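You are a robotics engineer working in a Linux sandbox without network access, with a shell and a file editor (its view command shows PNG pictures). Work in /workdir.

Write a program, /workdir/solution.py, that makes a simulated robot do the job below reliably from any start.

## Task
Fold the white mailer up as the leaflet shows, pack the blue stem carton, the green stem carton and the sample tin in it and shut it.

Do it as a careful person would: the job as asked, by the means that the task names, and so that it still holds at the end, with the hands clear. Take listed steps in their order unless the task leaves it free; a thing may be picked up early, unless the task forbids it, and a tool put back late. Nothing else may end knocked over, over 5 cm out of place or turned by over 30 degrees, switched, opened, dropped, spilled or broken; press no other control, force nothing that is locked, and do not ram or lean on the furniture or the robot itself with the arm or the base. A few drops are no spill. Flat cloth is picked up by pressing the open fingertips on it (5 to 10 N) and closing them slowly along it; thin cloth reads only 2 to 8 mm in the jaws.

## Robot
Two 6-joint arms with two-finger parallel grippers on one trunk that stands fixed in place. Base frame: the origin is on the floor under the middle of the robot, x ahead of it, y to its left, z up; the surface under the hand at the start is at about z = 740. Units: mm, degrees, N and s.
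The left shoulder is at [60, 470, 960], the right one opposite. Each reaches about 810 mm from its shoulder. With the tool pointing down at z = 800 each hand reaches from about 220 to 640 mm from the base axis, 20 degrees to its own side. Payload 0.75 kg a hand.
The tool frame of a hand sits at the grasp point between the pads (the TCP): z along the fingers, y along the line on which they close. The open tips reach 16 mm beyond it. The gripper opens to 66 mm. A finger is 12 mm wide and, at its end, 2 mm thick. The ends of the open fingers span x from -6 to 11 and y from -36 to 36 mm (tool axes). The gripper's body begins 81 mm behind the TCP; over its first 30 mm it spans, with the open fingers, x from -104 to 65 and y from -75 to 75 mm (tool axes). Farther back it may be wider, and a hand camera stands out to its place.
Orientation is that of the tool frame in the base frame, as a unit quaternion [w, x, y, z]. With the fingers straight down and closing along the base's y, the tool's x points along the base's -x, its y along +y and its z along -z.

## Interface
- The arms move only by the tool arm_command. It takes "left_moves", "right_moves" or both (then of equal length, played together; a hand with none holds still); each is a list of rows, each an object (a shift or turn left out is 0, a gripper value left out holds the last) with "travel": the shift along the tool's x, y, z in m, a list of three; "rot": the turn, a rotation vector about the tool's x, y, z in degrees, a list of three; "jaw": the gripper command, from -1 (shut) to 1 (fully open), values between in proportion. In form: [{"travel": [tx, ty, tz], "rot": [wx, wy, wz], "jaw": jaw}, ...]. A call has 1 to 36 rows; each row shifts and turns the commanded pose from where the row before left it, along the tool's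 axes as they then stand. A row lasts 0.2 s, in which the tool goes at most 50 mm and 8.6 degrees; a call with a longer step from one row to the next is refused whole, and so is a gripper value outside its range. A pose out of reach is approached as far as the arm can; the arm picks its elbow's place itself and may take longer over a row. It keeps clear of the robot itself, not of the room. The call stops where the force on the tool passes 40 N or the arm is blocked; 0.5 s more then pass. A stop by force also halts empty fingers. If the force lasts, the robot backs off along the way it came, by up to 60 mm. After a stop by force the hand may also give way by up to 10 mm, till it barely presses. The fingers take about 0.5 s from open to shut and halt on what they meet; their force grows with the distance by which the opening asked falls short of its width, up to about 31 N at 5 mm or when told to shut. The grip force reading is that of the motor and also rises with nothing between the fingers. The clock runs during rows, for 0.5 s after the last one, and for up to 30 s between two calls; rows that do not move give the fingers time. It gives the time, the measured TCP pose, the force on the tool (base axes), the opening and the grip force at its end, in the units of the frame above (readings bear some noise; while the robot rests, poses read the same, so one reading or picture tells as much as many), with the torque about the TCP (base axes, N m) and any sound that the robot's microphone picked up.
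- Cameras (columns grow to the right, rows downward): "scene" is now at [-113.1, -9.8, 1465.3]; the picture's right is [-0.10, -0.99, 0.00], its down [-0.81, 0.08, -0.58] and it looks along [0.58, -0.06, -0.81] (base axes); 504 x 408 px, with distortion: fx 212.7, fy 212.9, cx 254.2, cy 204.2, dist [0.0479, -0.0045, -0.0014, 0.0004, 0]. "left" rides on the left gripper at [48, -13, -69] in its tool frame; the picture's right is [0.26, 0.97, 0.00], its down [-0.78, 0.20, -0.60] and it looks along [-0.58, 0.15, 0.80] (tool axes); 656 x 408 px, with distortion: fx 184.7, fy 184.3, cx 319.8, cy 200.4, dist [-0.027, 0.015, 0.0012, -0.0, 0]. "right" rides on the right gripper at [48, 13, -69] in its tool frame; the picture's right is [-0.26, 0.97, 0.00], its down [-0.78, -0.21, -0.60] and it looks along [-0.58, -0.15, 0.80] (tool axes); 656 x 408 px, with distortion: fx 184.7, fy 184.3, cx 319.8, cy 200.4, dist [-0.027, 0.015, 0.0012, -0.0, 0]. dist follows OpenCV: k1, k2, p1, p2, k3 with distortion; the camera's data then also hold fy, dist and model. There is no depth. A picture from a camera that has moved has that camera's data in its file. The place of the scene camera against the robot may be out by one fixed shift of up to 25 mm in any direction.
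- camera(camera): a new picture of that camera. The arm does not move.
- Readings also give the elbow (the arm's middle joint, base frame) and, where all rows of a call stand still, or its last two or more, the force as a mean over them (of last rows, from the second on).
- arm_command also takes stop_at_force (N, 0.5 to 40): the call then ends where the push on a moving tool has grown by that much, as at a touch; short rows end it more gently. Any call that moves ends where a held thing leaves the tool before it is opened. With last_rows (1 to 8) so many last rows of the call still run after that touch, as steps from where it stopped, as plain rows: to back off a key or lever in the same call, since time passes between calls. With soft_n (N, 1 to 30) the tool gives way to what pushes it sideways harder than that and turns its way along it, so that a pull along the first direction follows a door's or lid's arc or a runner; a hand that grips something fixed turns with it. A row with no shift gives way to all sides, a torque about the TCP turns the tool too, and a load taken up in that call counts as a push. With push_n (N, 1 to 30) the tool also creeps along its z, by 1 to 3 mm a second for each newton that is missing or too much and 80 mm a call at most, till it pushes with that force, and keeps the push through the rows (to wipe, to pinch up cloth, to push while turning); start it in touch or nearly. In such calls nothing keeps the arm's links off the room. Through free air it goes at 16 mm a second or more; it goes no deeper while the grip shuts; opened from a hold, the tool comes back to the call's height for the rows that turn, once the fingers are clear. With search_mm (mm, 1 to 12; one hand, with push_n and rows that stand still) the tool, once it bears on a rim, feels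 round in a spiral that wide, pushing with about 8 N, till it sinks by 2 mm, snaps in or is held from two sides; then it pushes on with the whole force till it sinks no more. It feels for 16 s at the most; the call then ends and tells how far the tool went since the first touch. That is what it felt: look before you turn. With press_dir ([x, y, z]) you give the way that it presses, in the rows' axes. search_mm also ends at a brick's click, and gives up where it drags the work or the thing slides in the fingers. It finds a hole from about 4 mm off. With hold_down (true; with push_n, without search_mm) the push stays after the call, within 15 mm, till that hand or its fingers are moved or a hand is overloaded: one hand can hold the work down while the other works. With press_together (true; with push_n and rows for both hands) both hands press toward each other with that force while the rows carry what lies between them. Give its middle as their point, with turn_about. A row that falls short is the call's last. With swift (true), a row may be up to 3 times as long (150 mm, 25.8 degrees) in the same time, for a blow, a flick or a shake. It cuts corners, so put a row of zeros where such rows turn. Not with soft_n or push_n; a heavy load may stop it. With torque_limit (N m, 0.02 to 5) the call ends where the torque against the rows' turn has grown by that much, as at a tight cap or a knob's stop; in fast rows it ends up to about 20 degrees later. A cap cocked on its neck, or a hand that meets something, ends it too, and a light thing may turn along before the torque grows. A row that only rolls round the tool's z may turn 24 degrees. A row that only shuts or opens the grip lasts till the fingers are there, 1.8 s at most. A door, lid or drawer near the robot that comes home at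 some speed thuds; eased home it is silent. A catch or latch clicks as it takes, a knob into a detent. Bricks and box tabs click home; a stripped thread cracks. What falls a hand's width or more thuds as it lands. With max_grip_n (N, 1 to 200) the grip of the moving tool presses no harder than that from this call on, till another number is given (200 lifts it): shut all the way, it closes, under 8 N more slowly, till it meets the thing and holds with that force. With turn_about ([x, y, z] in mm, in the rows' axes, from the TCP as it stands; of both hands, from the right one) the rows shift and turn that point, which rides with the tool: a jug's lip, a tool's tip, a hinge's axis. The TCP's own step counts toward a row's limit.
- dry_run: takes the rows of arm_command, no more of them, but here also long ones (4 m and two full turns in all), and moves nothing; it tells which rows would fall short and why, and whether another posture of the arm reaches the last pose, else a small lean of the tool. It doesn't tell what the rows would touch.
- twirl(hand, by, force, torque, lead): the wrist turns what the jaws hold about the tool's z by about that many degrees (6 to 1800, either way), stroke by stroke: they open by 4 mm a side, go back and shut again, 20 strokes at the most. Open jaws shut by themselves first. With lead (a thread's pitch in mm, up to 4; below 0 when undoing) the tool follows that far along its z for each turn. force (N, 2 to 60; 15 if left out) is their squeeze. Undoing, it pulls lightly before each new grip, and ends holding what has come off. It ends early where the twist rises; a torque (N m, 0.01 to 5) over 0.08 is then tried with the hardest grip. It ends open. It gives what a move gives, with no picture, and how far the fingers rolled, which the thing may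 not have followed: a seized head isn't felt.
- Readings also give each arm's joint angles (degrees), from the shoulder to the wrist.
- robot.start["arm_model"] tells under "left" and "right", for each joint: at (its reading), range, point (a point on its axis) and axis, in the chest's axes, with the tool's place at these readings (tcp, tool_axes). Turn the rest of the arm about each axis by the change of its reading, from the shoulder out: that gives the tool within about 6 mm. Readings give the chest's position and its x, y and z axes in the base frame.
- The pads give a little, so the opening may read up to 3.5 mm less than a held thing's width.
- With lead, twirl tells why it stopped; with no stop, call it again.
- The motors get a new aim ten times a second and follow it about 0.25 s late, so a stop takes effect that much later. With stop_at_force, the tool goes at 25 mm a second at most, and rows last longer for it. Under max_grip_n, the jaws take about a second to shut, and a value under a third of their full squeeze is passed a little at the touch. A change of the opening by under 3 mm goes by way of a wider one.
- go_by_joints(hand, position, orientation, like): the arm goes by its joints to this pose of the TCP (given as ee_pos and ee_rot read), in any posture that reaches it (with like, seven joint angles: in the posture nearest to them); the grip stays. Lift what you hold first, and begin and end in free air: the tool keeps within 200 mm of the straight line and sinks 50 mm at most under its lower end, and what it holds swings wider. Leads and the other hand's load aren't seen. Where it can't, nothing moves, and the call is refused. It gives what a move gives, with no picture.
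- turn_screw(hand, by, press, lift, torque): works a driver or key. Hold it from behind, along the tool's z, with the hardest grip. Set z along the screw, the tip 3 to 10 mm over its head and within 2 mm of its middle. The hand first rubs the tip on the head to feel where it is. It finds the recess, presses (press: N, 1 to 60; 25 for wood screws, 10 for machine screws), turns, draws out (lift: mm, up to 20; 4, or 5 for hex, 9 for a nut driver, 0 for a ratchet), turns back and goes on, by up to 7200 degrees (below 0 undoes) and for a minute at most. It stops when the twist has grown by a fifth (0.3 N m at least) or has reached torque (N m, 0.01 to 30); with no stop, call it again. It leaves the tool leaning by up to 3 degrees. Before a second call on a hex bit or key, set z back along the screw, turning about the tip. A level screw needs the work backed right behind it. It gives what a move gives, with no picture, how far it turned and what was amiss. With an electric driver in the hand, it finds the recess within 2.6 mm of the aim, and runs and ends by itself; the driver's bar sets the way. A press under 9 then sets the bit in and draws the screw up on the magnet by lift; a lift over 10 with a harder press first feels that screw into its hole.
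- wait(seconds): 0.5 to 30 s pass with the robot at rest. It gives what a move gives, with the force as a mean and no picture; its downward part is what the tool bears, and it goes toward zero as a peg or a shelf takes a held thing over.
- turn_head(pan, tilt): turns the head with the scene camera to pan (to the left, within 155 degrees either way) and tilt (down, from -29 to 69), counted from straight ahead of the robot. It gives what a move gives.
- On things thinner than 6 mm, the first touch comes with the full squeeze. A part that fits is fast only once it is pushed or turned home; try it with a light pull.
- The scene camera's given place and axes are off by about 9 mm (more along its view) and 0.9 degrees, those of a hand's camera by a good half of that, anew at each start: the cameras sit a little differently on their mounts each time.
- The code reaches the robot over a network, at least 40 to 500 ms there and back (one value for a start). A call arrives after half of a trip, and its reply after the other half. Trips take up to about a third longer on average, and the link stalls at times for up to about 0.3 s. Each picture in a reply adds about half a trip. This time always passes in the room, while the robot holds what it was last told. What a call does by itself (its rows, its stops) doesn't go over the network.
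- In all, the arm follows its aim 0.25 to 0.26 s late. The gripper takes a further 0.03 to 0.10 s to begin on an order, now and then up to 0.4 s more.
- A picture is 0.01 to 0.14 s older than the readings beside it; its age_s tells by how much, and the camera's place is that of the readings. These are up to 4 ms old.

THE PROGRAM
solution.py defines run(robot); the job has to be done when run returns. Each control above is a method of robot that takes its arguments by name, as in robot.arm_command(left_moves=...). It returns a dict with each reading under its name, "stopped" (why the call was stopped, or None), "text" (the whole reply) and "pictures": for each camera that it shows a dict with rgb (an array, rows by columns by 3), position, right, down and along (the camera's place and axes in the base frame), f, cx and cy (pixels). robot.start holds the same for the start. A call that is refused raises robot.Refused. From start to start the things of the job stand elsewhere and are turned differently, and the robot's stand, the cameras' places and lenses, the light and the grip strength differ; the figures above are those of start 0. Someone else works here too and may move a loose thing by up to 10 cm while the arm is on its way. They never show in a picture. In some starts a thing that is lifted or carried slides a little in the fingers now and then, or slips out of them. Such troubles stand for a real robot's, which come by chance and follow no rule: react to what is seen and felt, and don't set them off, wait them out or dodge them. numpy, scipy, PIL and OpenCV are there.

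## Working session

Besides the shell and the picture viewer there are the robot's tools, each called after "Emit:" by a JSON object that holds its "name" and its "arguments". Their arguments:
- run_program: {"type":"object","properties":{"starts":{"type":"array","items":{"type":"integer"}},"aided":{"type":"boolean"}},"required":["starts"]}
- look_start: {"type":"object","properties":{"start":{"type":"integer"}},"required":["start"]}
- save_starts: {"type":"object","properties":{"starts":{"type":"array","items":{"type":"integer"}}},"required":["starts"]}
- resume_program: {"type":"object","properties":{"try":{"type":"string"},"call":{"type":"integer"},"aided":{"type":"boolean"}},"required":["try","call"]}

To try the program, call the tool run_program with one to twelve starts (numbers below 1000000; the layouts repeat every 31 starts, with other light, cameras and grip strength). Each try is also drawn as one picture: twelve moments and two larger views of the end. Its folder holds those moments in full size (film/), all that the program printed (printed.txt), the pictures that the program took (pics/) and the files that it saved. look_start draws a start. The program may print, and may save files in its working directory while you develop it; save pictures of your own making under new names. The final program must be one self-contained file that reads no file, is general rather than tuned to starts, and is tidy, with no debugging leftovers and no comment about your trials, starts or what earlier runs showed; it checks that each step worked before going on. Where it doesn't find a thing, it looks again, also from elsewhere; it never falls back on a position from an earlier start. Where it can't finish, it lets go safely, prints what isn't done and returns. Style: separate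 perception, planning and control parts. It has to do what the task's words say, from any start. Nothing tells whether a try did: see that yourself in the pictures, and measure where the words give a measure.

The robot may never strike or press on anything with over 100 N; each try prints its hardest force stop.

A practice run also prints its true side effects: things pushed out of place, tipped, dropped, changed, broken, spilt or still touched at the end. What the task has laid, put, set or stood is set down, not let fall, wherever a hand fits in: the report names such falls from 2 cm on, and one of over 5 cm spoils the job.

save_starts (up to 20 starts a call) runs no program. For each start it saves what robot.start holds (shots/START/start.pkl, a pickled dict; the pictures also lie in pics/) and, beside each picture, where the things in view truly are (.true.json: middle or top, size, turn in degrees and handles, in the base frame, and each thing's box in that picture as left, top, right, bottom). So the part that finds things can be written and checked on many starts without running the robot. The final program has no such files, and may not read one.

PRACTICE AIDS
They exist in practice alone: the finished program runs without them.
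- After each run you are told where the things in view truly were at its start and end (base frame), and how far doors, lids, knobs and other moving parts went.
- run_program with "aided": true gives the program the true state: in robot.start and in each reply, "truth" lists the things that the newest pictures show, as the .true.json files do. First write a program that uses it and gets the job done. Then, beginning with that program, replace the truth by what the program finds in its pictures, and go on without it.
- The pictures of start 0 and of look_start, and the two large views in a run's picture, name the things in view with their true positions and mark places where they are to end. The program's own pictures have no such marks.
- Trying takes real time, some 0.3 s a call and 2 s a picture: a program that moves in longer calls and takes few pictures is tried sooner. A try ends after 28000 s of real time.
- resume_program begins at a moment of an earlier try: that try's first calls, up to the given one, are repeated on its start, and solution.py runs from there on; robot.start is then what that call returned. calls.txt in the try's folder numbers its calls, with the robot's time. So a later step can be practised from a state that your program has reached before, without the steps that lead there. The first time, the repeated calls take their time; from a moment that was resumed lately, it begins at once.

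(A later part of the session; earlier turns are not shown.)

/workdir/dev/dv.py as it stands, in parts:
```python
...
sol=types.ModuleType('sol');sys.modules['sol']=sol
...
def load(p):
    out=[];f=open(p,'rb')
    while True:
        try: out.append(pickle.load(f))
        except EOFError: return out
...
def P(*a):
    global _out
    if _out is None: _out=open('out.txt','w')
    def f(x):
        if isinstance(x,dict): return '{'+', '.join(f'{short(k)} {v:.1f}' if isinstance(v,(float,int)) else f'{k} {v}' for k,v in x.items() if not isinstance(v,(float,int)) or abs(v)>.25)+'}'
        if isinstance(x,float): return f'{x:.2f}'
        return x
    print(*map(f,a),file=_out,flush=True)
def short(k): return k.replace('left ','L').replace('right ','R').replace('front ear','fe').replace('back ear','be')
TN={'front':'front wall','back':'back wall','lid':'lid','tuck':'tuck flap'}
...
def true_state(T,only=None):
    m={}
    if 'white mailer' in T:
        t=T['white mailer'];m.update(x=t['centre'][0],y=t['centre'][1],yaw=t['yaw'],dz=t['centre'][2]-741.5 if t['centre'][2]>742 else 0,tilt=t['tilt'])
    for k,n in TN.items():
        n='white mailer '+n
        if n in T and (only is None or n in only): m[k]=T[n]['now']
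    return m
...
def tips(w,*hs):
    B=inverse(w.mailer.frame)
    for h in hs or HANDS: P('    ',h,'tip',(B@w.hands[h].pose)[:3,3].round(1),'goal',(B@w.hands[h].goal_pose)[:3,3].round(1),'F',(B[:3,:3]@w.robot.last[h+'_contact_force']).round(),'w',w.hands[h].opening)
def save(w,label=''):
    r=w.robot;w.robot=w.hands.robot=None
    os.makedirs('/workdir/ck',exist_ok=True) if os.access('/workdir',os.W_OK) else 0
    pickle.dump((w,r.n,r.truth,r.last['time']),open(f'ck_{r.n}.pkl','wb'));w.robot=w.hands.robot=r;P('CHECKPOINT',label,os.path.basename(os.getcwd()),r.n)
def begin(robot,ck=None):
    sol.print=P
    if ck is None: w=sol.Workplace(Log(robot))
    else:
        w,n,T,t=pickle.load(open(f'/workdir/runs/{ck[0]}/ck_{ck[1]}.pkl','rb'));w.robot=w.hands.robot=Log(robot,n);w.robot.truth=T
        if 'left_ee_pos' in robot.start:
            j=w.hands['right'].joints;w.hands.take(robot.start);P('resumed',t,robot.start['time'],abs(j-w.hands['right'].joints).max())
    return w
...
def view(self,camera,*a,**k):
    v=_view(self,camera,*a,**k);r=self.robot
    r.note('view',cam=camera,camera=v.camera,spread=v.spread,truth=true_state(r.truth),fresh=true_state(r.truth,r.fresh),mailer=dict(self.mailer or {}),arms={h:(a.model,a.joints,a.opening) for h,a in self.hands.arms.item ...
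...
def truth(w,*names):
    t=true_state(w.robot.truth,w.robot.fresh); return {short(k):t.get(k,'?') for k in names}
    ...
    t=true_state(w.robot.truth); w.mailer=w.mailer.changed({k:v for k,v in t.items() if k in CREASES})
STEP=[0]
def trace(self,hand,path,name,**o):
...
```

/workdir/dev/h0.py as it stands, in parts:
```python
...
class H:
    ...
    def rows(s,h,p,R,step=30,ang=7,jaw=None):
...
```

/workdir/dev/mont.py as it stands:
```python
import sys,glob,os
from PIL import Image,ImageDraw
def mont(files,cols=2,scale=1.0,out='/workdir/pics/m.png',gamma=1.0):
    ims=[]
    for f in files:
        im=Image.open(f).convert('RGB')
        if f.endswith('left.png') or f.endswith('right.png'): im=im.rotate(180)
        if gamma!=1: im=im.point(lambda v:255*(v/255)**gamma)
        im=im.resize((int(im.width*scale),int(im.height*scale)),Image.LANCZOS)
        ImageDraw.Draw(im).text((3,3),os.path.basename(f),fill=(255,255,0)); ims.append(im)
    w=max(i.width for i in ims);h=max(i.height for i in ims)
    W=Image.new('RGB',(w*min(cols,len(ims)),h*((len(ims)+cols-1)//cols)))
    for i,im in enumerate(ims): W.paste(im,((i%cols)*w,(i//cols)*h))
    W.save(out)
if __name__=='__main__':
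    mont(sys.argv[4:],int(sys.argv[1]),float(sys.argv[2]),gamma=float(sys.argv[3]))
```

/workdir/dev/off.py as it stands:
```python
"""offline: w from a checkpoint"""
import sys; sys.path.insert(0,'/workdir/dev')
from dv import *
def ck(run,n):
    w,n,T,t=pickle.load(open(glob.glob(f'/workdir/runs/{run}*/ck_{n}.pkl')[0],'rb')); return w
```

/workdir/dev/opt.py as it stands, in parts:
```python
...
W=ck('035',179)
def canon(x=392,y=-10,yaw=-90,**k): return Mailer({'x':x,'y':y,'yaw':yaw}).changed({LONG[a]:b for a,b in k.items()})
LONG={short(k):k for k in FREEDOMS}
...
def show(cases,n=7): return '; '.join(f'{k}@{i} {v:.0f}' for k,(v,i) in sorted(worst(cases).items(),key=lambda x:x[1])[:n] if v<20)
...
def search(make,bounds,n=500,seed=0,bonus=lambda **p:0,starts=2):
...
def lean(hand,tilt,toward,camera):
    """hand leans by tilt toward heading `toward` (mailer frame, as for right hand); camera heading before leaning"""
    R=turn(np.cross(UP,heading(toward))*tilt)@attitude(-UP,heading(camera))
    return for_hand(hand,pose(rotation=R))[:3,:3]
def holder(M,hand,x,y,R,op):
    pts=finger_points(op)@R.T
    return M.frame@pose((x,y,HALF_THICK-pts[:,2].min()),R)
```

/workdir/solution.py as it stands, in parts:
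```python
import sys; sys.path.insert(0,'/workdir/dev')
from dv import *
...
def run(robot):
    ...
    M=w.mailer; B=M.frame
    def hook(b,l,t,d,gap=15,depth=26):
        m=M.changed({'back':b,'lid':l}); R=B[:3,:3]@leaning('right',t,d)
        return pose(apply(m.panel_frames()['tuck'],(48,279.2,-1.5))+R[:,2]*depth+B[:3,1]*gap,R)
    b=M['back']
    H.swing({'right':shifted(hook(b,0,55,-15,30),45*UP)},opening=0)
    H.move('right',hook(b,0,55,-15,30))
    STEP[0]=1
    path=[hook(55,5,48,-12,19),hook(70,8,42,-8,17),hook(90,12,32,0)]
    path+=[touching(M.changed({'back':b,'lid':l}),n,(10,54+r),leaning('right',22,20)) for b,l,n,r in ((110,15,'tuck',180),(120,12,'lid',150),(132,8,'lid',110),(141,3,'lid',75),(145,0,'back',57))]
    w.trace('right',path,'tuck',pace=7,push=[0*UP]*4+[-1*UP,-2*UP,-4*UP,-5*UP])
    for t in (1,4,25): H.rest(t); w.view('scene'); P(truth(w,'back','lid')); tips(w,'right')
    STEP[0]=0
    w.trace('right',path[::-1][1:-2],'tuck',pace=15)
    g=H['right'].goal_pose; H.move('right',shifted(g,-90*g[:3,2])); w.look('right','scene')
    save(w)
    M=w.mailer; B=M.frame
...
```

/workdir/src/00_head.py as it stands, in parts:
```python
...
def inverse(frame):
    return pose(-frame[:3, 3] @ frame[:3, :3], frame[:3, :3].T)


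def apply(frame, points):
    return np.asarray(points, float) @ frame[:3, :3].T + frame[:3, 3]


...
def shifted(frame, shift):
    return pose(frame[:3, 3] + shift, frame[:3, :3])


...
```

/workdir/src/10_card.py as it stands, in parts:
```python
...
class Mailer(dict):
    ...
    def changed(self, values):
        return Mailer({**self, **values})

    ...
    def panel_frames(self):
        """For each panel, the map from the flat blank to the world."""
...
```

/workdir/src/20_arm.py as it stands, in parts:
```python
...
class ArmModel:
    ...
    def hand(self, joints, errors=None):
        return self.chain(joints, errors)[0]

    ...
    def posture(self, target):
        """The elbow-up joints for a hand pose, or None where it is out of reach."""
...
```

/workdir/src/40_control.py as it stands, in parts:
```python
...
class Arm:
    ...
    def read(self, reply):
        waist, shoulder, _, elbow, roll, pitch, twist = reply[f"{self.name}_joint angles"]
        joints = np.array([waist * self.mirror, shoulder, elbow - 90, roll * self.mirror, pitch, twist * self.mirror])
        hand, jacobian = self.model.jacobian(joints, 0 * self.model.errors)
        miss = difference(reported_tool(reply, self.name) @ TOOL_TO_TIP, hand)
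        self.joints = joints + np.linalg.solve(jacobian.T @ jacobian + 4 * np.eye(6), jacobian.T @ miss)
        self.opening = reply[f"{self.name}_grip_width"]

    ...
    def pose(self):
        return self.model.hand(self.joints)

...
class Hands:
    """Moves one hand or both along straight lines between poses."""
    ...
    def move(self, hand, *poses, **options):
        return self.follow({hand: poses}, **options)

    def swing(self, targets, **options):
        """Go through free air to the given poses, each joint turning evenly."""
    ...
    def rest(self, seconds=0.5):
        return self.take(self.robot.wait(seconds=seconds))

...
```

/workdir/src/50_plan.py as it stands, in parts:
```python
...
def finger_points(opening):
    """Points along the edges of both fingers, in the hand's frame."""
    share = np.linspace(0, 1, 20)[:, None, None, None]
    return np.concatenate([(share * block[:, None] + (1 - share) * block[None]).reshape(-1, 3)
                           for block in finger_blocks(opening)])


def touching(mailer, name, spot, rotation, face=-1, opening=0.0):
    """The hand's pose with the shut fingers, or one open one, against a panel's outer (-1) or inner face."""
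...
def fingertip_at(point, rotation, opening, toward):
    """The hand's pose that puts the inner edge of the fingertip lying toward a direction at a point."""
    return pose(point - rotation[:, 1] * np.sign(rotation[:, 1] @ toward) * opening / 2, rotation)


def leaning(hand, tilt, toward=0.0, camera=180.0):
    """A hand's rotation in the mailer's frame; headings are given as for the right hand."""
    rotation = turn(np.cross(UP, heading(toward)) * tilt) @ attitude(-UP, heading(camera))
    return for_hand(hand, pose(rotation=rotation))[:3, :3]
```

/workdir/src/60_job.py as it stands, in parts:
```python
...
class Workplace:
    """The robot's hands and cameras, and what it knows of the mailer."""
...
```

Emit:
{"name": "resume_program", "arguments": {"try": "035_start14", "call": 179, "aided": true}}

```text
start 14: the program ran to its end; ended at 361 s after 4 calls; force stops 0; side effects: stem mailer left side is still touched; stem mailer left roll is still touched; picture: runs/036_start14/film.png
truly, at the start (base frame, mm): white mailer middle [390.0, -103.0, 741.0], turned -97.0 degrees; blue stem carton middle [433.0, 169.0, 749.0], turned 9.0 degrees; white mailer inside top [394.0, -104.0, 743.0], turned -97.0 degrees; green stem carton middle [411.0, -459.0, 749.0], turned -29.0 degrees; sample tin middle [474.0, -349.0, 748.0], turned -98.0 degrees; white mailer right inner wall middle [365.0, -291.0, 741.0], turned to 0.0 degrees (shut 90.0, open 0.0); white mailer right wall top middle [370.0, -257.0, 741.0], turned to 0.0 degrees (shut 90.0, open 0.0); white mailer right outer wall middle [374.0, -222.0, 741.0], turned to -0.0 degrees (shut 90.0, open 0.0); white mailer right front ear middle [292.0, -200.0, 741.0], turned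 to -0.0 degrees (shut 90.0, open 0.0); white mailer right back ear middle [459.0, -222.0, 741.0], turned to 0.0 degrees (shut 90.0, open 0.0); white mailer left front ear middle [321.0, 16.0, 741.0], turned to -0.0 degrees (shut 90.0, open 0.0); white mailer right lid wing middle [545.0, -225.0, 741.0], turned to 0.0 degrees (shut 90.0, open 0.0); white mailer left outer wall middle [405.0, 16.0, 741.0], turned to -0.0 degrees (shut 90.0, open 0.0); white mailer left wall top middle [410.0, 50.0, 741.0], turned to 0.0 degrees (shut 90.0, open 0.0); white mailer front wall middle [305.0, -92.0, 741.0], turned to 0.0 degrees (shut 90.0, open 0.0); white mailer back wall middle [475.0, -114.0, 741.0], turned to -0.0 degrees (shut 90.0, open 0.0)
truly, at the end (base frame, mm): white mailer middle [393.0, -12.0, 742.0], turned -90.0 degrees; blue stem carton middle [558.0, 166.0, 749.0], turned 0.0 degrees; white mailer inside top [397.0, -12.0, 743.0], turned -90.0 degrees; green stem carton middle [411.0, -459.0, 749.0], turned -29.0 degrees; white mailer left wall top middle [393.0, 143.0, 741.0], turned to 0.7 degrees (shut 90.0, open 0.0); white mailer left inner wall middle [392.0, 177.0, 742.0], turned to 0.1 degrees (shut 90.0, open 0.0); white mailer left outer wall middle [393.0, 108.0, 741.0], turned to -0.1 degrees (shut 90.0, open 0.0); white mailer left back ear middle [469.0, 97.0, 761.0], turned to 0.0 degrees (shut 90.0, open 0.0); white mailer left front ear middle [321.0, 96.0, 765.0], turned to 0.0 degrees (shut 90.0, open 0.0); white mailer right front ear middle [327.0, -120.0, 770.0], turned to 17.3 degrees (shut 90.0, open 0.0); white mailer right wall top middle [394.0, -167.0, 742.0], turned to 0.2 degrees (shut 90.0, open 0.0); white mailer right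 outer wall middle [394.0, -132.0, 742.0], turned to 0.0 degrees (shut 90.0, open 0.0); white mailer right inner wall middle [394.0, -201.0, 742.0], turned to -0.0 degrees (shut 90.0, open 0.0); white mailer left lid wing middle [534.0, 89.0, 817.0], turned to 0.0 degrees (shut 90.0, open 0.0); white mailer front wall middle [320.0, -13.0, 766.0], turned to 52.8 degrees (shut 90.0, open 0.0); white mailer right back ear middle [466.0, -120.0, 766.0], turned to 16.3 degrees (shut 90.0, open 0.0)
truly, parts that move: white mailer right inner wall turns from 90 (shut) to 0 (open) degrees: 0 at the start, 0 to 0 on the way, -0 at the end; white mailer right wall top turns from 90 (shut) to 0 (open) degrees: 0 at the start, 0 to 0.3 on the way, 0.2 at the end; white mailer right outer wall turns from 90 (shut) to 0 (open) degrees: -0 at the start, -0 to 0.1 on the way, 0 at the end; white mailer right front ear turns from 90 (shut) to 0 (open) degrees: -0 at the start, -0 to 34 on the way, 17.3 at the end; white mailer right back ear turns from 90 (shut) to 0 (open) degrees: 0 at the start, 0 to 34.8 on the way, 16.3 at the end; white mailer left front ear turns from 90 (shut) to 0 (open) degrees: -0 at the start, -0 to -0 on the way, 0 at the end; white mailer right lid wing turns from 90 (shut) to 0 (open) degrees: 0 at the start, 0 to 0.1 on the way, 0.1 at the end; white mailer left outer wall turns from 90 (shut) to 0 (open) degrees: -0 at the start, -0.1 to 0.2 on the way, -0.1 at the end
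```

```bash
cd /workdir && ./o
```

```text
== /workdir/runs/036_start14
resumed 355.90 355.90 0.02
     left tip [-148.4    1.5    4.1] goal [-145.    -0.     4.7] F [-6. -6. 20.] w 40.40
EXC StepFailed('the right hand cannot reach that far') ['dv.py:153', 'solution.py:12', '40_control.py:164']
16:21:15
```

```bash
cd /workdir && cat > dev/dry.py <<'E'
"""kinematic dry run of solution.py"""
import sys,os; sys.path.insert(0,'/workdir/dev'); os.makedirs('/tmp/dry',exist_ok=True); os.chdir('/tmp/dry')
import dv; from dv import *
def send(self,rows,**o):
    self.robot.n+=(len(next(iter(rows.values())))+35)//36
    for h,r in rows.items():
        self[h].joints=self[h].goal.copy()
        for x in r:
            if 'jaw' in x: self[h].opening=(x['jaw']+1)*33
    return True
sol.Hands.send=send; sol.Hands.rest=lambda s,t=0:None; sol.Workplace.view=lambda *a,**k:None
def look(w,*a,**k):
    if dv.DRY: w.mailer=w.mailer.changed(dv.DRY.pop(0))
sol.Workplace.look=look; sol.Workplace.trace=lambda w,h,p,n,**o:w.hands.move(h,*p,**o)
dv.tips=dv.save=dv.tell=lambda *a:None
class R: start={}; Refused=Exception
g={}; exec(compile(open('/workdir/solution.py').read(),'solution.py','exec'),g); g['run'](R)
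dv.P('dry end'); print(open('out.txt').read())
E
sed -i 's/^STEP=\[0\]/STEP=[0]; DRY=[]/' dev/dv.py
sed -i 's/H.swing({.right.:shifted(hook(b,0,55,-15,30),45\*UP)},opening=0)/H.swing({"right":shifted(hook(b,0,58,-22,26),50*B[:3,0]+20*UP)},opening=0)/; s/H.move(.right.,hook(b,0,55,-15,30))/H.move("right",hook(b,0,58,-22,26))/; s/hook(55,5,48,-12,19)/hook(55,5,52,-16,19)/' solution.py; python3 dev/dry.py
```

```text
  !! 184 right far -52
  !! 185 right far -52
{back ?, lid ?}
{back ?, lid ?}
{back ?, lid ?}
[array([ -42., -104.,   26.]), array([ -42., -100.,   32.]), array([-42., -91.,  41.]), array([-42., -80.,  48.]), array([-42., -70.,  52.]), array([-42., -59.,  54.]), array([-42., -48.,  54.]), array([-42., -30.,  48.]), array([-42., -11.,  33.])]
dry end
```

Emit:
{"name": "resume_program", "arguments": {"try": "035_start14", "call": 179, "aided": true}}

```text
start 14: the program ran to its end; ended at 488 s after 43 calls; force stops 0; side effects: stem mailer left side is still touched; stem mailer left roll is still touched; picture: runs/037_start14/film.png
truly, at the start (base frame, mm): white mailer middle [390.0, -103.0, 741.0], turned -97.0 degrees; blue stem carton middle [433.0, 169.0, 749.0], turned 9.0 degrees; white mailer inside top [394.0, -104.0, 743.0], turned -97.0 degrees; green stem carton middle [411.0, -459.0, 749.0], turned -29.0 degrees; sample tin middle [474.0, -349.0, 748.0], turned -98.0 degrees; white mailer right inner wall middle [365.0, -291.0, 741.0], turned to 0.0 degrees (shut 90.0, open 0.0); white mailer right wall top middle [370.0, -257.0, 741.0], turned to 0.0 degrees (shut 90.0, open 0.0); white mailer right outer wall middle [374.0, -222.0, 741.0], turned to -0.0 degrees (shut 90.0, open 0.0); white mailer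 right front ear middle [292.0, -200.0, 741.0], turned to -0.0 degrees (shut 90.0, open 0.0); white mailer right back ear middle [459.0, -222.0, 741.0], turned to 0.0 degrees (shut 90.0, open 0.0); white mailer left front ear middle [321.0, 16.0, 741.0], turned to -0.0 degrees (shut 90.0, open 0.0); white mailer right lid wing middle [545.0, -225.0, 741.0], turned to 0.0 degrees (shut 90.0, open 0.0); white mailer left outer wall middle [405.0, 16.0, 741.0], turned to -0.0 degrees (shut 90.0, open 0.0); white mailer left wall top middle [410.0, 50.0, 741.0], turned to 0.0 degrees (shut 90.0, open 0.0); white mailer front wall middle [305.0, -92.0, 741.0], turned to 0.0 degrees (shut 90.0, open 0.0); white mailer back wall middle [475.0, -114.0, 741.0], turned to -0.0 degrees (shut 90.0, open 0.0)
truly, at the end (base frame, mm): white mailer middle [395.0, -13.0, 742.0], turned -90.0 degrees; blue stem carton middle [558.0, 166.0, 749.0], turned 0.0 degrees; white mailer inside top [399.0, -13.0, 743.0], turned -90.0 degrees; green stem carton middle [411.0, -459.0, 749.0], turned -29.0 degrees; sample tin middle [474.0, -349.0, 748.0], turned -98.0 degrees; white mailer left wall top middle [393.0, 142.0, 741.0], turned to 1.3 degrees (shut 90.0, open 0.0); white mailer left inner wall middle [393.0, 176.0, 742.0], turned to 0.0 degrees (shut 90.0, open 0.0); white mailer left outer wall middle [394.0, 107.0, 741.0], turned to -0.1 degrees (shut 90.0, open 0.0); white mailer left front ear middle [336.0, 95.0, 771.0], turned to -0.9 degrees (shut 90.0, open 0.0); white mailer left back ear middle [470.0, 96.0, 761.0], turned to 0.0 degrees (shut 90.0, open 0.0); white mailer front wall middle [337.0, -14.0, 772.0], turned to 83.0 degrees (shut 90.0, open 0.0); white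 mailer left lid wing middle [535.0, 88.0, 818.0], turned to 0.0 degrees (shut 90.0, open 0.0); white mailer back wall middle [472.0, -13.0, 762.0], turned to 41.3 degrees (shut 90.0, open 0.0); white mailer right front ear middle [337.0, -122.0, 771.0], turned to -1.8 degrees (shut 90.0, open 0.0); white mailer lid middle [536.0, -12.0, 817.0], turned to -0.4 degrees (shut 90.0, open 0.0); white mailer right outer wall middle [396.0, -133.0, 742.0], turned to 0.0 degrees (shut 90.0, open 0.0)
truly, parts that move: white mailer right inner wall turns from 90 (shut) to 0 (open) degrees: 0 at the start, 0 to 0 on the way, -0 at the end; white mailer right wall top turns from 90 (shut) to 0 (open) degrees: 0 at the start, 0 to 0.2 on the way, 0.2 at the end; white mailer right outer wall turns from 90 (shut) to 0 (open) degrees: -0 at the start, -4.3 to -0 on the way, 0 at the end; white mailer right front ear turns from 90 (shut) to 0 (open) degrees: -0 at the start, -13.7 to 17.3 on the way, -1.8 at the end; white mailer right back ear turns from 90 (shut) to 0 (open) degrees: 0 at the start, 0 to 16.3 on the way, 16.2 at the end; white mailer left front ear turns from 90 (shut) to 0 (open) degrees: -0 at the start, -12.6 to -0 on the way, -0.9 at the end; white mailer right lid wing turns from 90 (shut) to 0 (open) degrees: 0 at the start, 0 to 0.1 on the way, 0.1 at the end; white mailer left outer wall turns from 90 (shut) to 0 (open) degrees: -0 at the start, -0.1 to 1.1 on the way, -0.1 at the end
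```

```bash
cd /workdir && ./o
```

```text
== /workdir/runs/037_start14
resumed 355.90 355.90 0.02
     left tip [-148.4    2.1    4.2] goal [-145.    -0.     4.7] F [-5. -3. 21.] w 40.40
  !! 186 right far -52
  !! 187 right far -52
194 tuck/lid/back -1 -0 41 e[1,-2,1] | -1 -0 41 e[2,-2,1] | -1 -0 41 e[2,-1,-1] | -1 -0 41 e[1,-1,0] | -1 -0 41 e[2,-3,-1] | -1 -0 41 e[2,-2,-2] | -1 -0 41 e[4,-4,-5] | -1 -0 41 e[5,-4,-8] @ 393.00 -13.00 -90.00 0
{back 41.4, lid ?}
     right tip [14.5  5.8 27.7] goal [10.   9.4 35.7] F [  9. -11.   2.] w 0.00
{back 41.4, lid -0.4}
     right tip [14.3  6.6 27.7] goal [10.   9.4 35.7] F [ 7. -8.  2.] w 0.00
{back 41.3, lid ?}
     right tip [15.   6.7 25.6] goal [10.   9.4 35.7] F [ 3. -3.  2.] w 0.00
201 tuck/lid/back -1 -0 41 e[3,-3,-2] @ 394.00 -13.00 -90.00 0
204 look 0.90 {x 393.2, y -9.3, z 741.5, yaw -89.3, front 52.8, back 41.3, lid -0.4, tuck -0.8, Ltop 1.1, Rfe 17.2, Rbe 16.2}
CHECKPOINT  037_start14 204
[array([ -42., -104.,   26.]), array([ -42., -100.,   32.]), array([-42., -91.,  41.]), array([-42., -80.,  48.]), array([-42., -70.,  52.]), array([-42., -59.,  54.]), array([-42., -48.,  54.]), array([-42., -30.,  48.]), array([-42., -11.,  33.])]
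214 front 60 e[0,-3,2] | 77 e[0,-1,2] | 93 e[0,2,1] | 105 T1 e[1,-1,1] | 121 T1 e[2,1,0] | 136 e[4,0,-2] | 140 e[2,-4,1] @ 394.00 -13.00 -90.00 0
216 front 83 e[2,-1,1] @ 395.00 -13.00 -90.00 0
220 look 0.84 {x 394.5, y -9.8, z 741.5, yaw -89.0, front 83.0, back 41.3, lid -0.4, tuck -0.8, Lfe -0.9, Ltop 1.3, Rfe -1.8, Rbe 16.2}
222 look 0.98 {x 394.6, y -9.9, z 741.5, yaw -89.0, front 83.0, back 41.3, lid -0.4, tuck -0.8, Lfe -0.9, Ltop 1.3, Rfe -1.8, Rbe 16.2}
CHECKPOINT  037_start14 222
16:26:11
```

```bash
cd /workdir && cat > solution.py <<'E'
import sys; sys.path.insert(0,'/workdir/dev')
from dv import *
@main
def run(robot):
    w=begin(robot,('037_start14',222)); H=w.hands
    M=w.mailer; B=M.frame
    def hook(b,l,t,d,gap=13,depth=36):
        m=M.changed({'back':b,'lid':l}); R=B[:3,:3]@leaning('right',t,d)
        return pose(apply(m.panel_frames()['tuck'],(48,279.2,-1.5))+R[:,2]*depth+B[:3,1]*gap,R)
    b=M['back']
    H.swing({"right":shifted(hook(b,0,58,-24,26),60*B[:3,0]+30*UP)},opening=0)
    H.move('right',hook(b,0,58,-24,26),hook(b,0,58,-24))
    STEP[0]=1
    path=[hook(55,3,52,-16),hook(70,8,42,-8),hook(90,12,32,0)]
    path+=[touching(M.changed({'back':b,'lid':l}),n,(10,54+r),leaning('right',22,20)) for b,l,n,r in ((110,15,'tuck',180),(120,12,'lid',150),(132,8,'lid',110),(141,3,'lid',75),(145,0,'back',57))]
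    w.trace('right',path,'tuck',pace=7,push=[0*UP]*4+[-1*UP,-2*UP,-4*UP,-5*UP])
    for t in (1,4): H.rest(t); w.view('scene'); P(truth(w,'back','lid','front')); tips(w,'right')
    STEP[0]=0
    w.trace('right',path[::-1][1:-2],'tuck',pace=15)
    g=H['right'].goal_pose; H.move('right',shifted(g,-60*g[:3,2])); w.look('right','scene')
    save(w)
E
python3 dev/dry.py
```

```text
  !! 224 right far -55
  !! 225 right far -46
{back ?, lid ?, front ?}
{back ?, lid ?, front ?}
dry end
```

Emit:
{"name": "resume_program", "arguments": {"try": "037_start14", "call": 222, "aided": true}}

```text
start 14: the program ran to its end; ended at 527 s after 19 calls; force stops 0; side effects: stem mailer left side is still touched; stem mailer left roll is still touched; picture: runs/038_start14/film.png
truly, at the start (base frame, mm): white mailer middle [390.0, -103.0, 741.0], turned -97.0 degrees; blue stem carton middle [433.0, 169.0, 749.0], turned 9.0 degrees; white mailer inside top [394.0, -104.0, 743.0], turned -97.0 degrees; green stem carton middle [411.0, -459.0, 749.0], turned -29.0 degrees; sample tin middle [474.0, -349.0, 748.0], turned -98.0 degrees; white mailer right inner wall middle [365.0, -291.0, 741.0], turned to 0.0 degrees (shut 90.0, open 0.0); white mailer right wall top middle [370.0, -257.0, 741.0], turned to 0.0 degrees (shut 90.0, open 0.0); white mailer right outer wall middle [374.0, -222.0, 741.0], turned to -0.0 degrees (shut 90.0, open 0.0); white mailer right front ear middle [292.0, -200.0, 741.0], turned to -0.0 degrees (shut 90.0, open 0.0); white mailer right back ear middle [459.0, -222.0, 741.0], turned to 0.0 degrees (shut 90.0, open 0.0); white mailer left front ear middle [321.0, 16.0, 741.0], turned to -0.0 degrees (shut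 90.0, open 0.0); white mailer right lid wing middle [545.0, -225.0, 741.0], turned to 0.0 degrees (shut 90.0, open 0.0); white mailer left outer wall middle [405.0, 16.0, 741.0], turned to -0.0 degrees (shut 90.0, open 0.0); white mailer left wall top middle [410.0, 50.0, 741.0], turned to 0.0 degrees (shut 90.0, open 0.0); white mailer front wall middle [305.0, -92.0, 741.0], turned to 0.0 degrees (shut 90.0, open 0.0); white mailer back wall middle [475.0, -114.0, 741.0], turned to -0.0 degrees (shut 90.0, open 0.0)
truly, at the end (base frame, mm): white mailer middle [392.0, -14.0, 742.0], turned -91.0 degrees; blue stem carton middle [558.0, 166.0, 749.0], turned 0.0 degrees; white mailer inside top [396.0, -14.0, 743.0], turned -91.0 degrees; green stem carton middle [411.0, -459.0, 749.0], turned -29.0 degrees; sample tin middle [474.0, -349.0, 748.0], turned -98.0 degrees; white mailer left wall top middle [393.0, 141.0, 741.0], turned to 1.3 degrees (shut 90.0, open 0.0); white mailer left inner wall middle [394.0, 175.0, 742.0], turned to 0.0 degrees (shut 90.0, open 0.0); white mailer left outer wall middle [393.0, 106.0, 741.0], turned to -0.1 degrees (shut 90.0, open 0.0); white mailer left back ear middle [452.0, 94.0, 771.0], turned to -5.3 degrees (shut 90.0, open 0.0); white mailer left front ear middle [335.0, 95.0, 771.0], turned to -0.9 degrees (shut 90.0, open 0.0); white mailer tuck flap middle [463.0, -15.0, 936.0], turned to 0.9 degrees (shut 90.0, open 0.0); white mailer left lid wing middle [458.0, 85.0, 857.0], turned to 0.0 degrees (shut 90.0, open 0.0); white mailer right lid wing middle [455.0, -115.0, 857.0], turned to 0.1 degrees (shut 90.0, open 0.0); white mailer lid middle [457.0, -15.0, 856.0], turned to 1.4 degrees (shut 90.0, open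 0.0); white mailer back wall middle [449.0, -15.0, 773.0], turned to 83.9 degrees (shut 90.0, open 0.0); white mailer front wall middle [334.0, -13.0, 772.0], turned to 82.8 degrees (shut 90.0, open 0.0)
truly, parts that move: white mailer right inner wall turns from 90 (shut) to 0 (open) degrees: 0 at the start, 0 to 0 on the way, -0 at the end; white mailer right wall top turns from 90 (shut) to 0 (open) degrees: 0 at the start, 0 to 2 on the way, 1.3 at the end; white mailer right outer wall turns from 90 (shut) to 0 (open) degrees: -0 at the start, -4.3 to -0 on the way, 0 at the end; white mailer right front ear turns from 90 (shut) to 0 (open) degrees: -0 at the start, -13.7 to 17.3 on the way, -1.8 at the end; white mailer right back ear turns from 90 (shut) to 0 (open) degrees: 0 at the start, -17.6 to 16.3 on the way, -17.6 at the end; white mailer left front ear turns from 90 (shut) to 0 (open) degrees: -0 at the start, -12.6 to -0 on the way, -0.9 at the end; white mailer right lid wing turns from 90 (shut) to 0 (open) degrees: 0 at the start, 0 to 0.1 on the way, 0.1 at the end; white mailer left outer wall turns from 90 (shut) to 0 (open) degrees: -0 at the start, -0.1 to 1.5 on the way, -0.1 at the end
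```

```bash
cd /workdir && ./o
```

```text
== /workdir/runs/038_start14
resumed 487.70 487.80 0.03
  !! 225 right far -55
  !! 226 right far -46
233 tuck/lid/back -0 2 41 e[2,0,0] | 1 5 73 T1 e[3,-1,0] | 2 7 94 e[4,-1,0] | 2 8 115 T2 e[3,0,1] | 1 8 124 T1 e[3,-2,-1] | 1 6 134 T1 e[3,-1,-1] | 1 8 139 e[2,-1,2] | 1 2 142 e[2,-3,6] @ 394.00 -13.00 -90.00 0
{back 143.5, lid 2.0, front 82.9}
     right tip [11.6  5.3 40. ] goal [10.   9.4 35.7] F [  9. -12.  14.] w 0.00
{back 143.8, lid 1.7, front 82.9}
     right tip [12.7  8.1 37.7] goal [10.   9.4 35.7] F [ 3. -4. 11.] w 0.00
238 tuck/lid/back 1 2 98 e[4,-3,-2] @ 392.00 -14.00 -91.00 0
241 look 0.76 {x 391.5, y -10.6, z 741.5, yaw -90.1, front 82.8, back 83.9, lid 1.4, tuck 0.9, Lfe -0.9, Lbe -5.3, Ltop 1.3, Rfe -1.8, Rbe -17.6}
CHECKPOINT  038_start14 241
16:32:17
```

```bash
cd /workdir && ls runs/038_start14/pics | tail -8 | tr '\n' ' '; python3 dev/mont.py 2 1 0.8 $(ls runs/038_start14/pics/*right.png | tail -1) $(ls runs/038_start14/pics/*scene.png | tail -1)
```

```text
278_scene.json 278_scene.png 280_scene.json 280_scene.png 283_right.json 283_right.png 284_scene.json 284_scene.png 
```

View /workdir/pics/m.png

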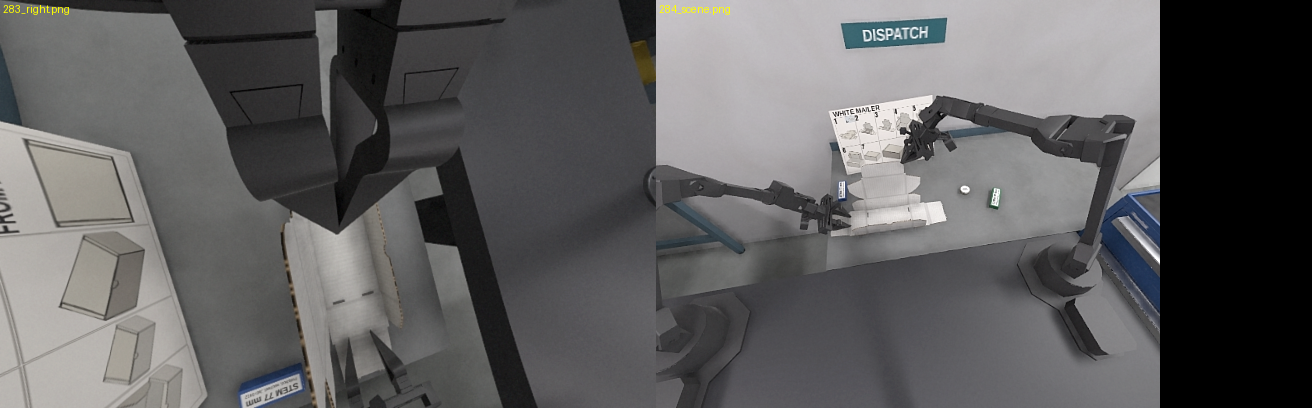

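```bash
cd /workdir && cat > dev/hist.py <<'E'
"""hist.py RUN a b names... : truth per call"""
import sys; sys.path.insert(0,'/workdir/dev')
from dv import *
L={short(k):k for k in TN}; last=None
for d in glob.glob(f'/workdir/runs/{sys.argv[1]}*'):
  for n,k,r in load(d+'/log.pkl'):
    if r and r.get('truth') and int(sys.argv[2])<=k.get('n',0)<=int(sys.argv[3]):
        t=true_state({x['name']:x for x in r['truth']}); s=' '.join(f'{t.get(L.get(a,a),"?")}' for a in sys.argv[4:])
        if s!=last: print(k.get('n'),n[:3],s,end=' | ')
        last=s
print()
E
python3 dev/hist.py 038 0 999 back Rbe Lbe Router Louter tilt; python3 dev/hist.py 037 204 999 front Rfe Lfe Router Louter tilt
```

```text
None sta 41.3 ? 0.0 0.0 -0.1 0 | 223 arm ? ? 0.0 ? -0.1 0 | 226 arm ? ? 0.0 ? 0.2 0 | 227 arm 73.3 ? 0.0 ? 0.8 1 | 228 arm 94.5 ? 0.0 ? 0.3 0 | 229 arm 114.6 ? 0.0 ? 1.5 2 | 230 arm 123.7 ? -0.6 ? 1.2 1 | 231 arm 133.9 ? -1.0 ? 0.4 1 | 232 arm 139.3 -5.0 -5.7 ? -0.1 0 | 233 arm 141.7 -10.1 -9.8 ? -0.1 0 | 234 wai 143.5 -15.6 -14.6 ? -0.1 0 | 235 cam 143.5 -15.8 -14.8 ? -0.1 0 | 236 wai 143.8 -17.6 -16.9 ? -0.1 0 | 238 arm 97.6 ? -5.3 ? -0.1 0 | 239 arm 83.9 ? -5.3 ? -0.1 0 | 
204 cam 52.8 ? 0.0 ? -0.1 0 | 205 arm 52.8 17.2 0.0 -0.0 -0.1 0 | 208 arm 59.9 17.2 0.0 -0.0 -0.1 0 | 209 arm 76.8 17.2 0.0 0.0 -0.1 0 | 210 arm 93.2 17.2 0.0 0.0 -0.1 0 | 211 arm 105.1 17.0 0.0 -2.7 0.6 1 | 212 arm 121.2 9.5 -0.3 -4.3 1.1 1 | 213 arm 136.1 1.7 -1.9 -1.5 0.3 0 | 214 arm 140.2 -5.7 -6.5 -0.0 -0.1 0 | 215 wai 142.6 -13.7 -12.6 -0.0 -0.1 0 | 216 arm 83.0 -1.9 -1.0 -0.0 -0.1 0 | 217 arm 83.0 -1.8 -0.9 -0.0 -0.1 0 | 221 wai 83.0 -1.8 -0.9 0.0 -0.1 0 | 
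```

```bash
cd /workdir && cat > /tmp/a.py <<'E'
import sys; sys.path.insert(0,'/workdir/dev')
from opt import *
def hold(hx,hy,ht,hd,hc):
    return [(M,{'left':(holder(M,'left',hx,hy,lean('left',ht,hd,hc),40),40,['floor'])}) for M in [canon(back=90,front=90,Lfe=90,Lbe=90,lid=2)]]
search(hold,dict(hx=(-45,-25),hy=(-15,15),ht=(0,55),hd=(-90,60),hc=(90,270)),n=400,starts=3)
for wall,s in (('back',1),('front',-1)):
  n='R'+wall[0]+'e'
  def make(t0,d0,t1,d1,c):
    out=[]
    for a in (-15,40,90,115,142):
        M=canon(back=85,front=84,lid=2,**{'Rbe':80,n:a}); u=np.clip(a/140,0,1); R=lean('right',t0+(t1-t0)*u,d0+(d1-d0)*u,c)
        out.append((M,{'right':(touching(M,LONG[n],(122,s*76),R),0,[n])}))
    return out
  search(make,dict(t0=(20,52),d0=(-60,60),t1=(25,52),d1=(-60,0) if s>0 else (0,60),c=(90,270)),n=400)
E
python3 /tmp/a.py
```

```text
-4.4 hx=-25 hy=11 ht=26 hd=-90 hc=90 | l.r--Lfe@0 9; l.r--Lbe@0 9; l.r--front@0 14; l.cam-lid@0 15; l.joint@0 16
-4.7 hx=-25 hy=-8 ht=12 hd=-90 hc=90 | l.r--Lfe@0 9; l.r--Lbe@0 9; l.r--front@0 13; l.cam-lid@0 14; l.joint@0 16
-56.8 hx=-36 hy=7 ht=43 hd=-89 hc=177 | l.f+-front@0 -22; l.joint@0 13
-11.9 t0=52 d0=11 t1=28 d1=-60 c=94 | r.pitch@2 -5; r.cam-Rwing@4 5; r.cam-lid@4 6; r.rail-Rwing@1 10; r.mount-Rfe@4 17; r.joint@0 17; r.roll@2 18
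-15.4 t0=52 d0=9 t1=38 d1=-33 c=101 | r.pitch@4 -5; r.cam-Rwing@4 -1; r.cam-lid@4 7; r.roll@3 9; r.mount-Rfe@4 11; r.r--Rwing@1 12; r.rail-Rwing@0 12
-0.9 t0=40 d0=2 t1=50 d1=8 c=251 | r.r--front@4 11; r.r--Rfe@4 12; r.r--Rbe@4 13; r.r+-Rbe@3 14; r.mount-Rwing@4 15; r.rail-Rinner@4 17; r.rail-Rwing@3 17
-0.9 t0=38 d0=3 t1=51 d1=7 c=251 | r.r--front@4 11; r.r--Rfe@4 12; r.r--Rbe@4 13; r.r+-Rbe@3 14; r.rail-Rinner@4 15; r.mount-Rwing@4 16; r.pitch@0 17
```

```bash
cd /workdir && cat > /tmp/a.py <<'E'
import sys; sys.path.insert(0,'/workdir/dev')
from opt import *
def hold(hx,hy,ht,hd,hc):
    return [(M,{'left':(holder(M,'left',hx,hy,lean('left',ht,hd,hc),40),40,['floor'])}) for M in [canon(back=86,front=86,Lfe=90,Lbe=90,lid=2)]]
search(hold,dict(hx=(-45,-15),hy=(-15,15),ht=(0,55),hd=(-90,60),hc=(150,270)),n=400,starts=2)
for op in (30,50):
  n='Rbe'; s=1
  def make(t0,d0,t1,d1,c0,c1):
    out=[]
    for a in (-15,40,90,115,142):
        M=canon(back=84,front=84,lid=2,**{n:a}); u=np.clip(a/140,0,1); R=lean('right',t0+(t1-t0)*u,d0+(d1-d0)*u,c0+(c1-c0)*u)
        out.append((M,{'right':(touching(M,LONG[n],(122,s*76),R,opening=op),op,[n])}))
    return out
  search(make,dict(t0=(20,52),d0=(-60,60),t1=(25,52),d1=(-60,0),c0=(150,230),c1=(165,270)),n=400)
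E
python3 /tmp/a.py
```

```text
-21.6 hx=-17 hy=13 ht=20 hd=-63 hc=181 | l.r+-front@0 0; l.rail-lid@0 4; l.r--back@0 10; l.joint@0 13; l.rail-Lwing@0 13; l.mount-Lfe@0 17
-58.6 hx=-36 hy=5 ht=43 hd=-90 hc=177 | l.r+-front@0 -23; l.joint@0 12
-17.2 t0=39 d0=-14 t1=49 d1=-18 c0=221 c1=240 | r.mount-Rwing@4 -9; r.rail-Rwing@2 -1; r.r+-lid@4 4; r.roll@4 5; r.f--Router@1 8; r.r--Rinner@1 12; r.cam-Rfe@4 12
-17.4 t0=42 d0=-7 t1=45 d1=-24 c0=226 c1=241 | r.mount-Rwing@4 -13; r.rail-Rwing@2 2; r.rail-lid@4 5; r.pitch@4 6; r.roll@4 7; r.f--Router@1 8; r.r+-lid@3 8
-27.4 t0=38 d0=-17 t1=52 d1=-15 c0=187 c1=259 | r.mount-Rwing@4 -25; r.r+-Rwing@2 -1; r.f--Router@1 -1; r.cam-Rwing@0 3; r.roll@4 6; r.f--Rtop@1 7; r.r+-lid@3 8
-24.1 t0=47 d0=30 t1=49 d1=-19 c0=203 c1=165 | r.rail-Rwing@4 -16; r.cam-Rwing@3 -10; r.r--Rfe@2 3; r.mount-Rinner@4 5; r.cam-lid@4 6; r.roll@4 6; r.table@0 10
```

```bash
cd /workdir && cat > /tmp/a.py <<'E'
import sys; sys.path.insert(0,'/workdir/dev')
from opt import *
def hold(hx,hy,ht,hd,hc):
    return [(M,{'left':(holder(M,'left',hx,hy,lean('left',ht,hd,hc),40),40,['floor'])}) for M in [canon(back=86,front=86,Lfe=90,Lbe=90,lid=2)]]
search(hold,dict(hx=(-45,-15),hy=(-15,15),ht=(0,55),hd=(-90,60),hc=(-100,120)),n=400,starts=2)
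print(show(hold(-20,-3,25,-40,90)))
for wall,s in (('back',1),('front',-1)):
  n='R'+wall[0]+'e'
  def make(t0,d0,t1,d1,c):
    out=[]
    for a in (-15,40,90,115,142):
        M=canon(back=85,front=84,lid=2,**{'Rbe':80,n:a}); u=np.clip(a/140,0,1); R=lean('right',t0+(t1-t0)*u,d0+(d1-d0)*u,c)
        out.append((M,{'right':(touching(M,LONG[n],(122,s*74),R),0,[n]),'left':(holder(M,'left',-20,-3,lean('left',25,-40,90),40),40,['floor'])}))
    return out
  search(make,dict(t0=(20,60),d0=(-60,60),t1=(25,60),d1=(-40,10) if s>0 else (0,60),c=(-60,60)),n=300,starts=1)
  print(show(make(56,0,56,-8*s,0)))
E
python3 /tmp/a.py
```

```text
-1.0 hx=-15 hy=-14 ht=8 hd=-78 hc=90 | l.joint@0 14; l.r+-front@0 16; l.r--Lfe@0 17; l.r--Lbe@0 18; l.cam-lid@0 18
-0.7 hx=-15 hy=4 ht=21 hd=-90 hc=90 | l.joint@0 15; l.r--front@0 18; l.r--Lbe@0 19; l.r--Lfe@0 19; l.cam-lid@0 20
l.r--Lfe@0 -20; l.r--Lbe@0 -5; l.pitch@0 10; l.rail-front@0 12; l.cam-Lwing@0 17; l.cam-lid@0 17
-11.0 t0=52 d0=11 t1=58 d1=-3 c=1 | r.rail-Rwing@4 2; r.cam-Rtop@4 6; r.cam-Rinner@4 7; r.r--back@4 9; r.cam-Router@4 9; r.r--Rbe@4 9; r.r--Rwing@3 10
r.rail-Rwing@4 -5; r.roll@4 6; r.cam-Rinner@0 6; r.cam-Rtop@4 7; r.cam-Router@4 9; r.rail-Rfe@4 10; l.rail-Lfe@0 10
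-7.1 t0=38 d0=2 t1=50 d1=3 c=-18 | r.r+-front@4 6; r.r--Rbe@4 7; r.r+-Rfe@4 7; l.rail-Lfe@0 10; l.pitch@0 10; l.rail-front@0 12; r.rail-Rwing@4 12
r.roll@0 -2; r.rail-Rwing@4 2; r.joint@0 3; r.r--Rbe@4 3; r.cam-Rinner@0 7; r.cam-Rtop@4 8; r.cam-Router@4 10
```

```bash
cd /workdir && cat > /tmp/a.py <<'E'
import sys; sys.path.insert(0,'/workdir/dev')
from opt import *
for wall,s in (('back',1),('front',-1)):
  n='R'+wall[0]+'e'
  def make(t0,d0,t1,d1,c):
    out=[]
    for a in (-17,40,90,124):
        M=canon(back=85,front=84,lid=2,**{'Rbe':70,n:a}); u=np.clip(a/124,0,1); R=lean('right',t0+(t1-t0)*u,d0+(d1-d0)*u,c)
        out.append((M,{'right':(touching(M,LONG[n],(122,s*76),R),0,[n]),'left':(holder(M,'left',-25,-10,lean('left',12,-85,90),40),40,['floor'])}))
    return out
  for c in ((150,230),(70,150)): search(make,dict(t0=(20,50),d0=(-60,60),t1=(25,50),d1=(-40,10) if s>0 else (0,60),c=c),n=300,starts=1)
E
python3 /tmp/a.py
```

```text
-7.7 t0=45 d0=-11 t1=45 d1=-16 c=150 | r.cam-Rwing@3 4; hands@3 9; r.r--Rwing@0 9; r.mount-Rinner@3 10; r.roll@3 11; r.table@0 11; r.pitch@3 13
-8.0 t0=45 d0=-11 t1=44 d1=-19 c=148 | r.rail-Rwing@3 4; r.cam-Rwing@2 5; hands@3 8; r.roll@3 10; r.pitch@3 10; r.mount-Rinner@3 11; r.table@0 11
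-3.0 t0=39 d0=-1 t1=45 d1=0 c=190 | r.rail-Rwing@3 8; r.r+-Rbe@3 9; r.mount-Rinner@3 11; hands@3 11; r.r--front@3 14; r.r--Rfe@3 14; l.joint@0 16
-1.7 t0=50 d0=19 t1=42 d1=0 c=96 | r.r+-Rbe@3 10; r.platform@0 11; r.rail-Rinner@0 14; r.cam-Rwing@2 14; r.r--Rfe@3 15; r.r--front@3 16; hands@3 16
```

```bash
cd /workdir && cat >> src/50_plan.py <<'E'


def pressing(mailer, hand, spot, rotation, opening):
    """The hand's pose with its fingertips on the flat card; the spot is given as for the right hand."""
    lowest = (finger_points(opening) @ rotation[2]).min()
    return mailer.frame @ pose((SIDE[hand] * spot[0], spot[1], HALF_THICK - lowest), rotation)


def rolling(mailer, hand, outer, hem):
    """Pose and opening with one fingertip on the inner wall and the other behind the outer wall."""
    state = mailer.changed({f"{hand} outer": outer, f"{hand} top": hem / 2, f"{hand} inner": hem / 2})
    frame = inverse(mailer.frame) @ state.panel_frames()[f"{hand} inner"]
    tip = apply(frame, (SIDE[hand] * 202, -8, -HALF_THICK - np.interp(hem, (0, 90), (2, 0))))
    tilt = np.interp(hem, (45, 90, 180), (55, 39, 0))
    opening = FULL_OPENING if hem < 90 else min(FULL_OPENING, (FLOOR_X + HALF_THICK - abs(tip[0])) / np.cos(tilt * RAD))
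    return mailer.frame @ fingertip_at(tip, leaning(hand, tilt, 0, 90), opening, -SIDE[hand] * X_AXIS), opening
E
cat > /tmp/a.py <<'E'
import sys; sys.path.insert(0,'/workdir/dev')
from opt import *
for e in (0,70):
  def make(hx,hy,ht,hd,hc):
    out=[]
    for o,h in ((45,0),(90,45),(90,90),(90,135),(90,180)):
        M=canon(back=85,front=84,lid=2,Rbe=90,Rfe=90,Lfe=e,Lbe=e,Router=o,Rtop=h/2,Rinner=h/2)
        out.append((M,{'right':(*rolling(M,'right',o,h),['Rinner','Router','Rtop']),'left':(holder(M,'left',hx,hy,lean('left',ht,hd,hc),24),24,['floor'])}))
    return out
  search(make,dict(hx=(-55,-20),hy=(-15,15),ht=(0,45),hd=(-90,30),hc=(90,230)),n=300,starts=2)
for M,s in make(-40,0,30,-20,160): print(W.hands['right'].model.posture(s['right'][0]),round(s['right'][1]),show([(M,{'right':s['right']})]))
E
python3 /tmp/a.py
```

```text
-11.8 hx=-55 hy=-15 ht=20 hd=-17 hc=90 | r.cam-Rwing@3 6; r.cam-lid@4 6; r.joint@2 6; r.r--Rtop@4 7; r.r--Rinner@4 7; r.r+-Router@4 7; r.f+-Rfe@2 7
-27.2 hx=-46 hy=9 ht=20 hd=-67 hc=181 | hands@4 -5; l.r+-front@0 5; r.cam-Rwing@3 6; r.cam-lid@4 6; r.joint@2 6; r.r--Rtop@4 7; r.r--Rinner@4 7
-28.6 hx=-46 hy=3 ht=17 hd=-60 hc=179 | hands@4 -3; l.r+-front@0 4; r.cam-Rwing@3 6; r.cam-lid@4 6; r.joint@2 6; r.r--Rtop@4 7; r.r--Rinner@4 7
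-30.1 hx=-25 hy=-1 ht=20 hd=-46 hc=90 | hands@4 -23; r.cam-Rwing@3 6; r.cam-lid@4 6; r.joint@2 6; r.r--Rtop@4 7; r.r--Rinner@4 7; r.r+-Router@4 7
[ 15.36  30.4   34.33  87.1   52.18 119.27] 66 
[ 32.15  31.14  23.62  92.45  43.62 132.76] 66 r.cam-Rwing@0 7; r.f+-Rfe@0 14; r.roll@0 20
[ 38.21  32.1   16.16  65.09  32.84 162.65] 64 r.cam-Rwing@0 6; r.joint@0 6; r.f+-Rfe@0 7; r.cam-lid@0 10; r.f+-Rbe@0 17
[  44.03   35.37    5.55   22.89   37.95 -154.42] 42 r.cam-Rwing@0 6; r.cam-lid@0 6; r.f+-Rfe@0 8; r.r+-Router@0 14; r.r+-Rtop@0 14; r.f+-Rbe@0 14; r.joint@0 15
[  48.76   41.43   -7.1     0.15   56.35 -133.08] 10 r.cam-lid@0 6; r.cam-Rwing@0 6; r.r+-Router@0 7; r.r--Rtop@0 7; r.r--Rinner@0 7; r.r--Rfe@0 9; r.f--Rbe@0 9
```

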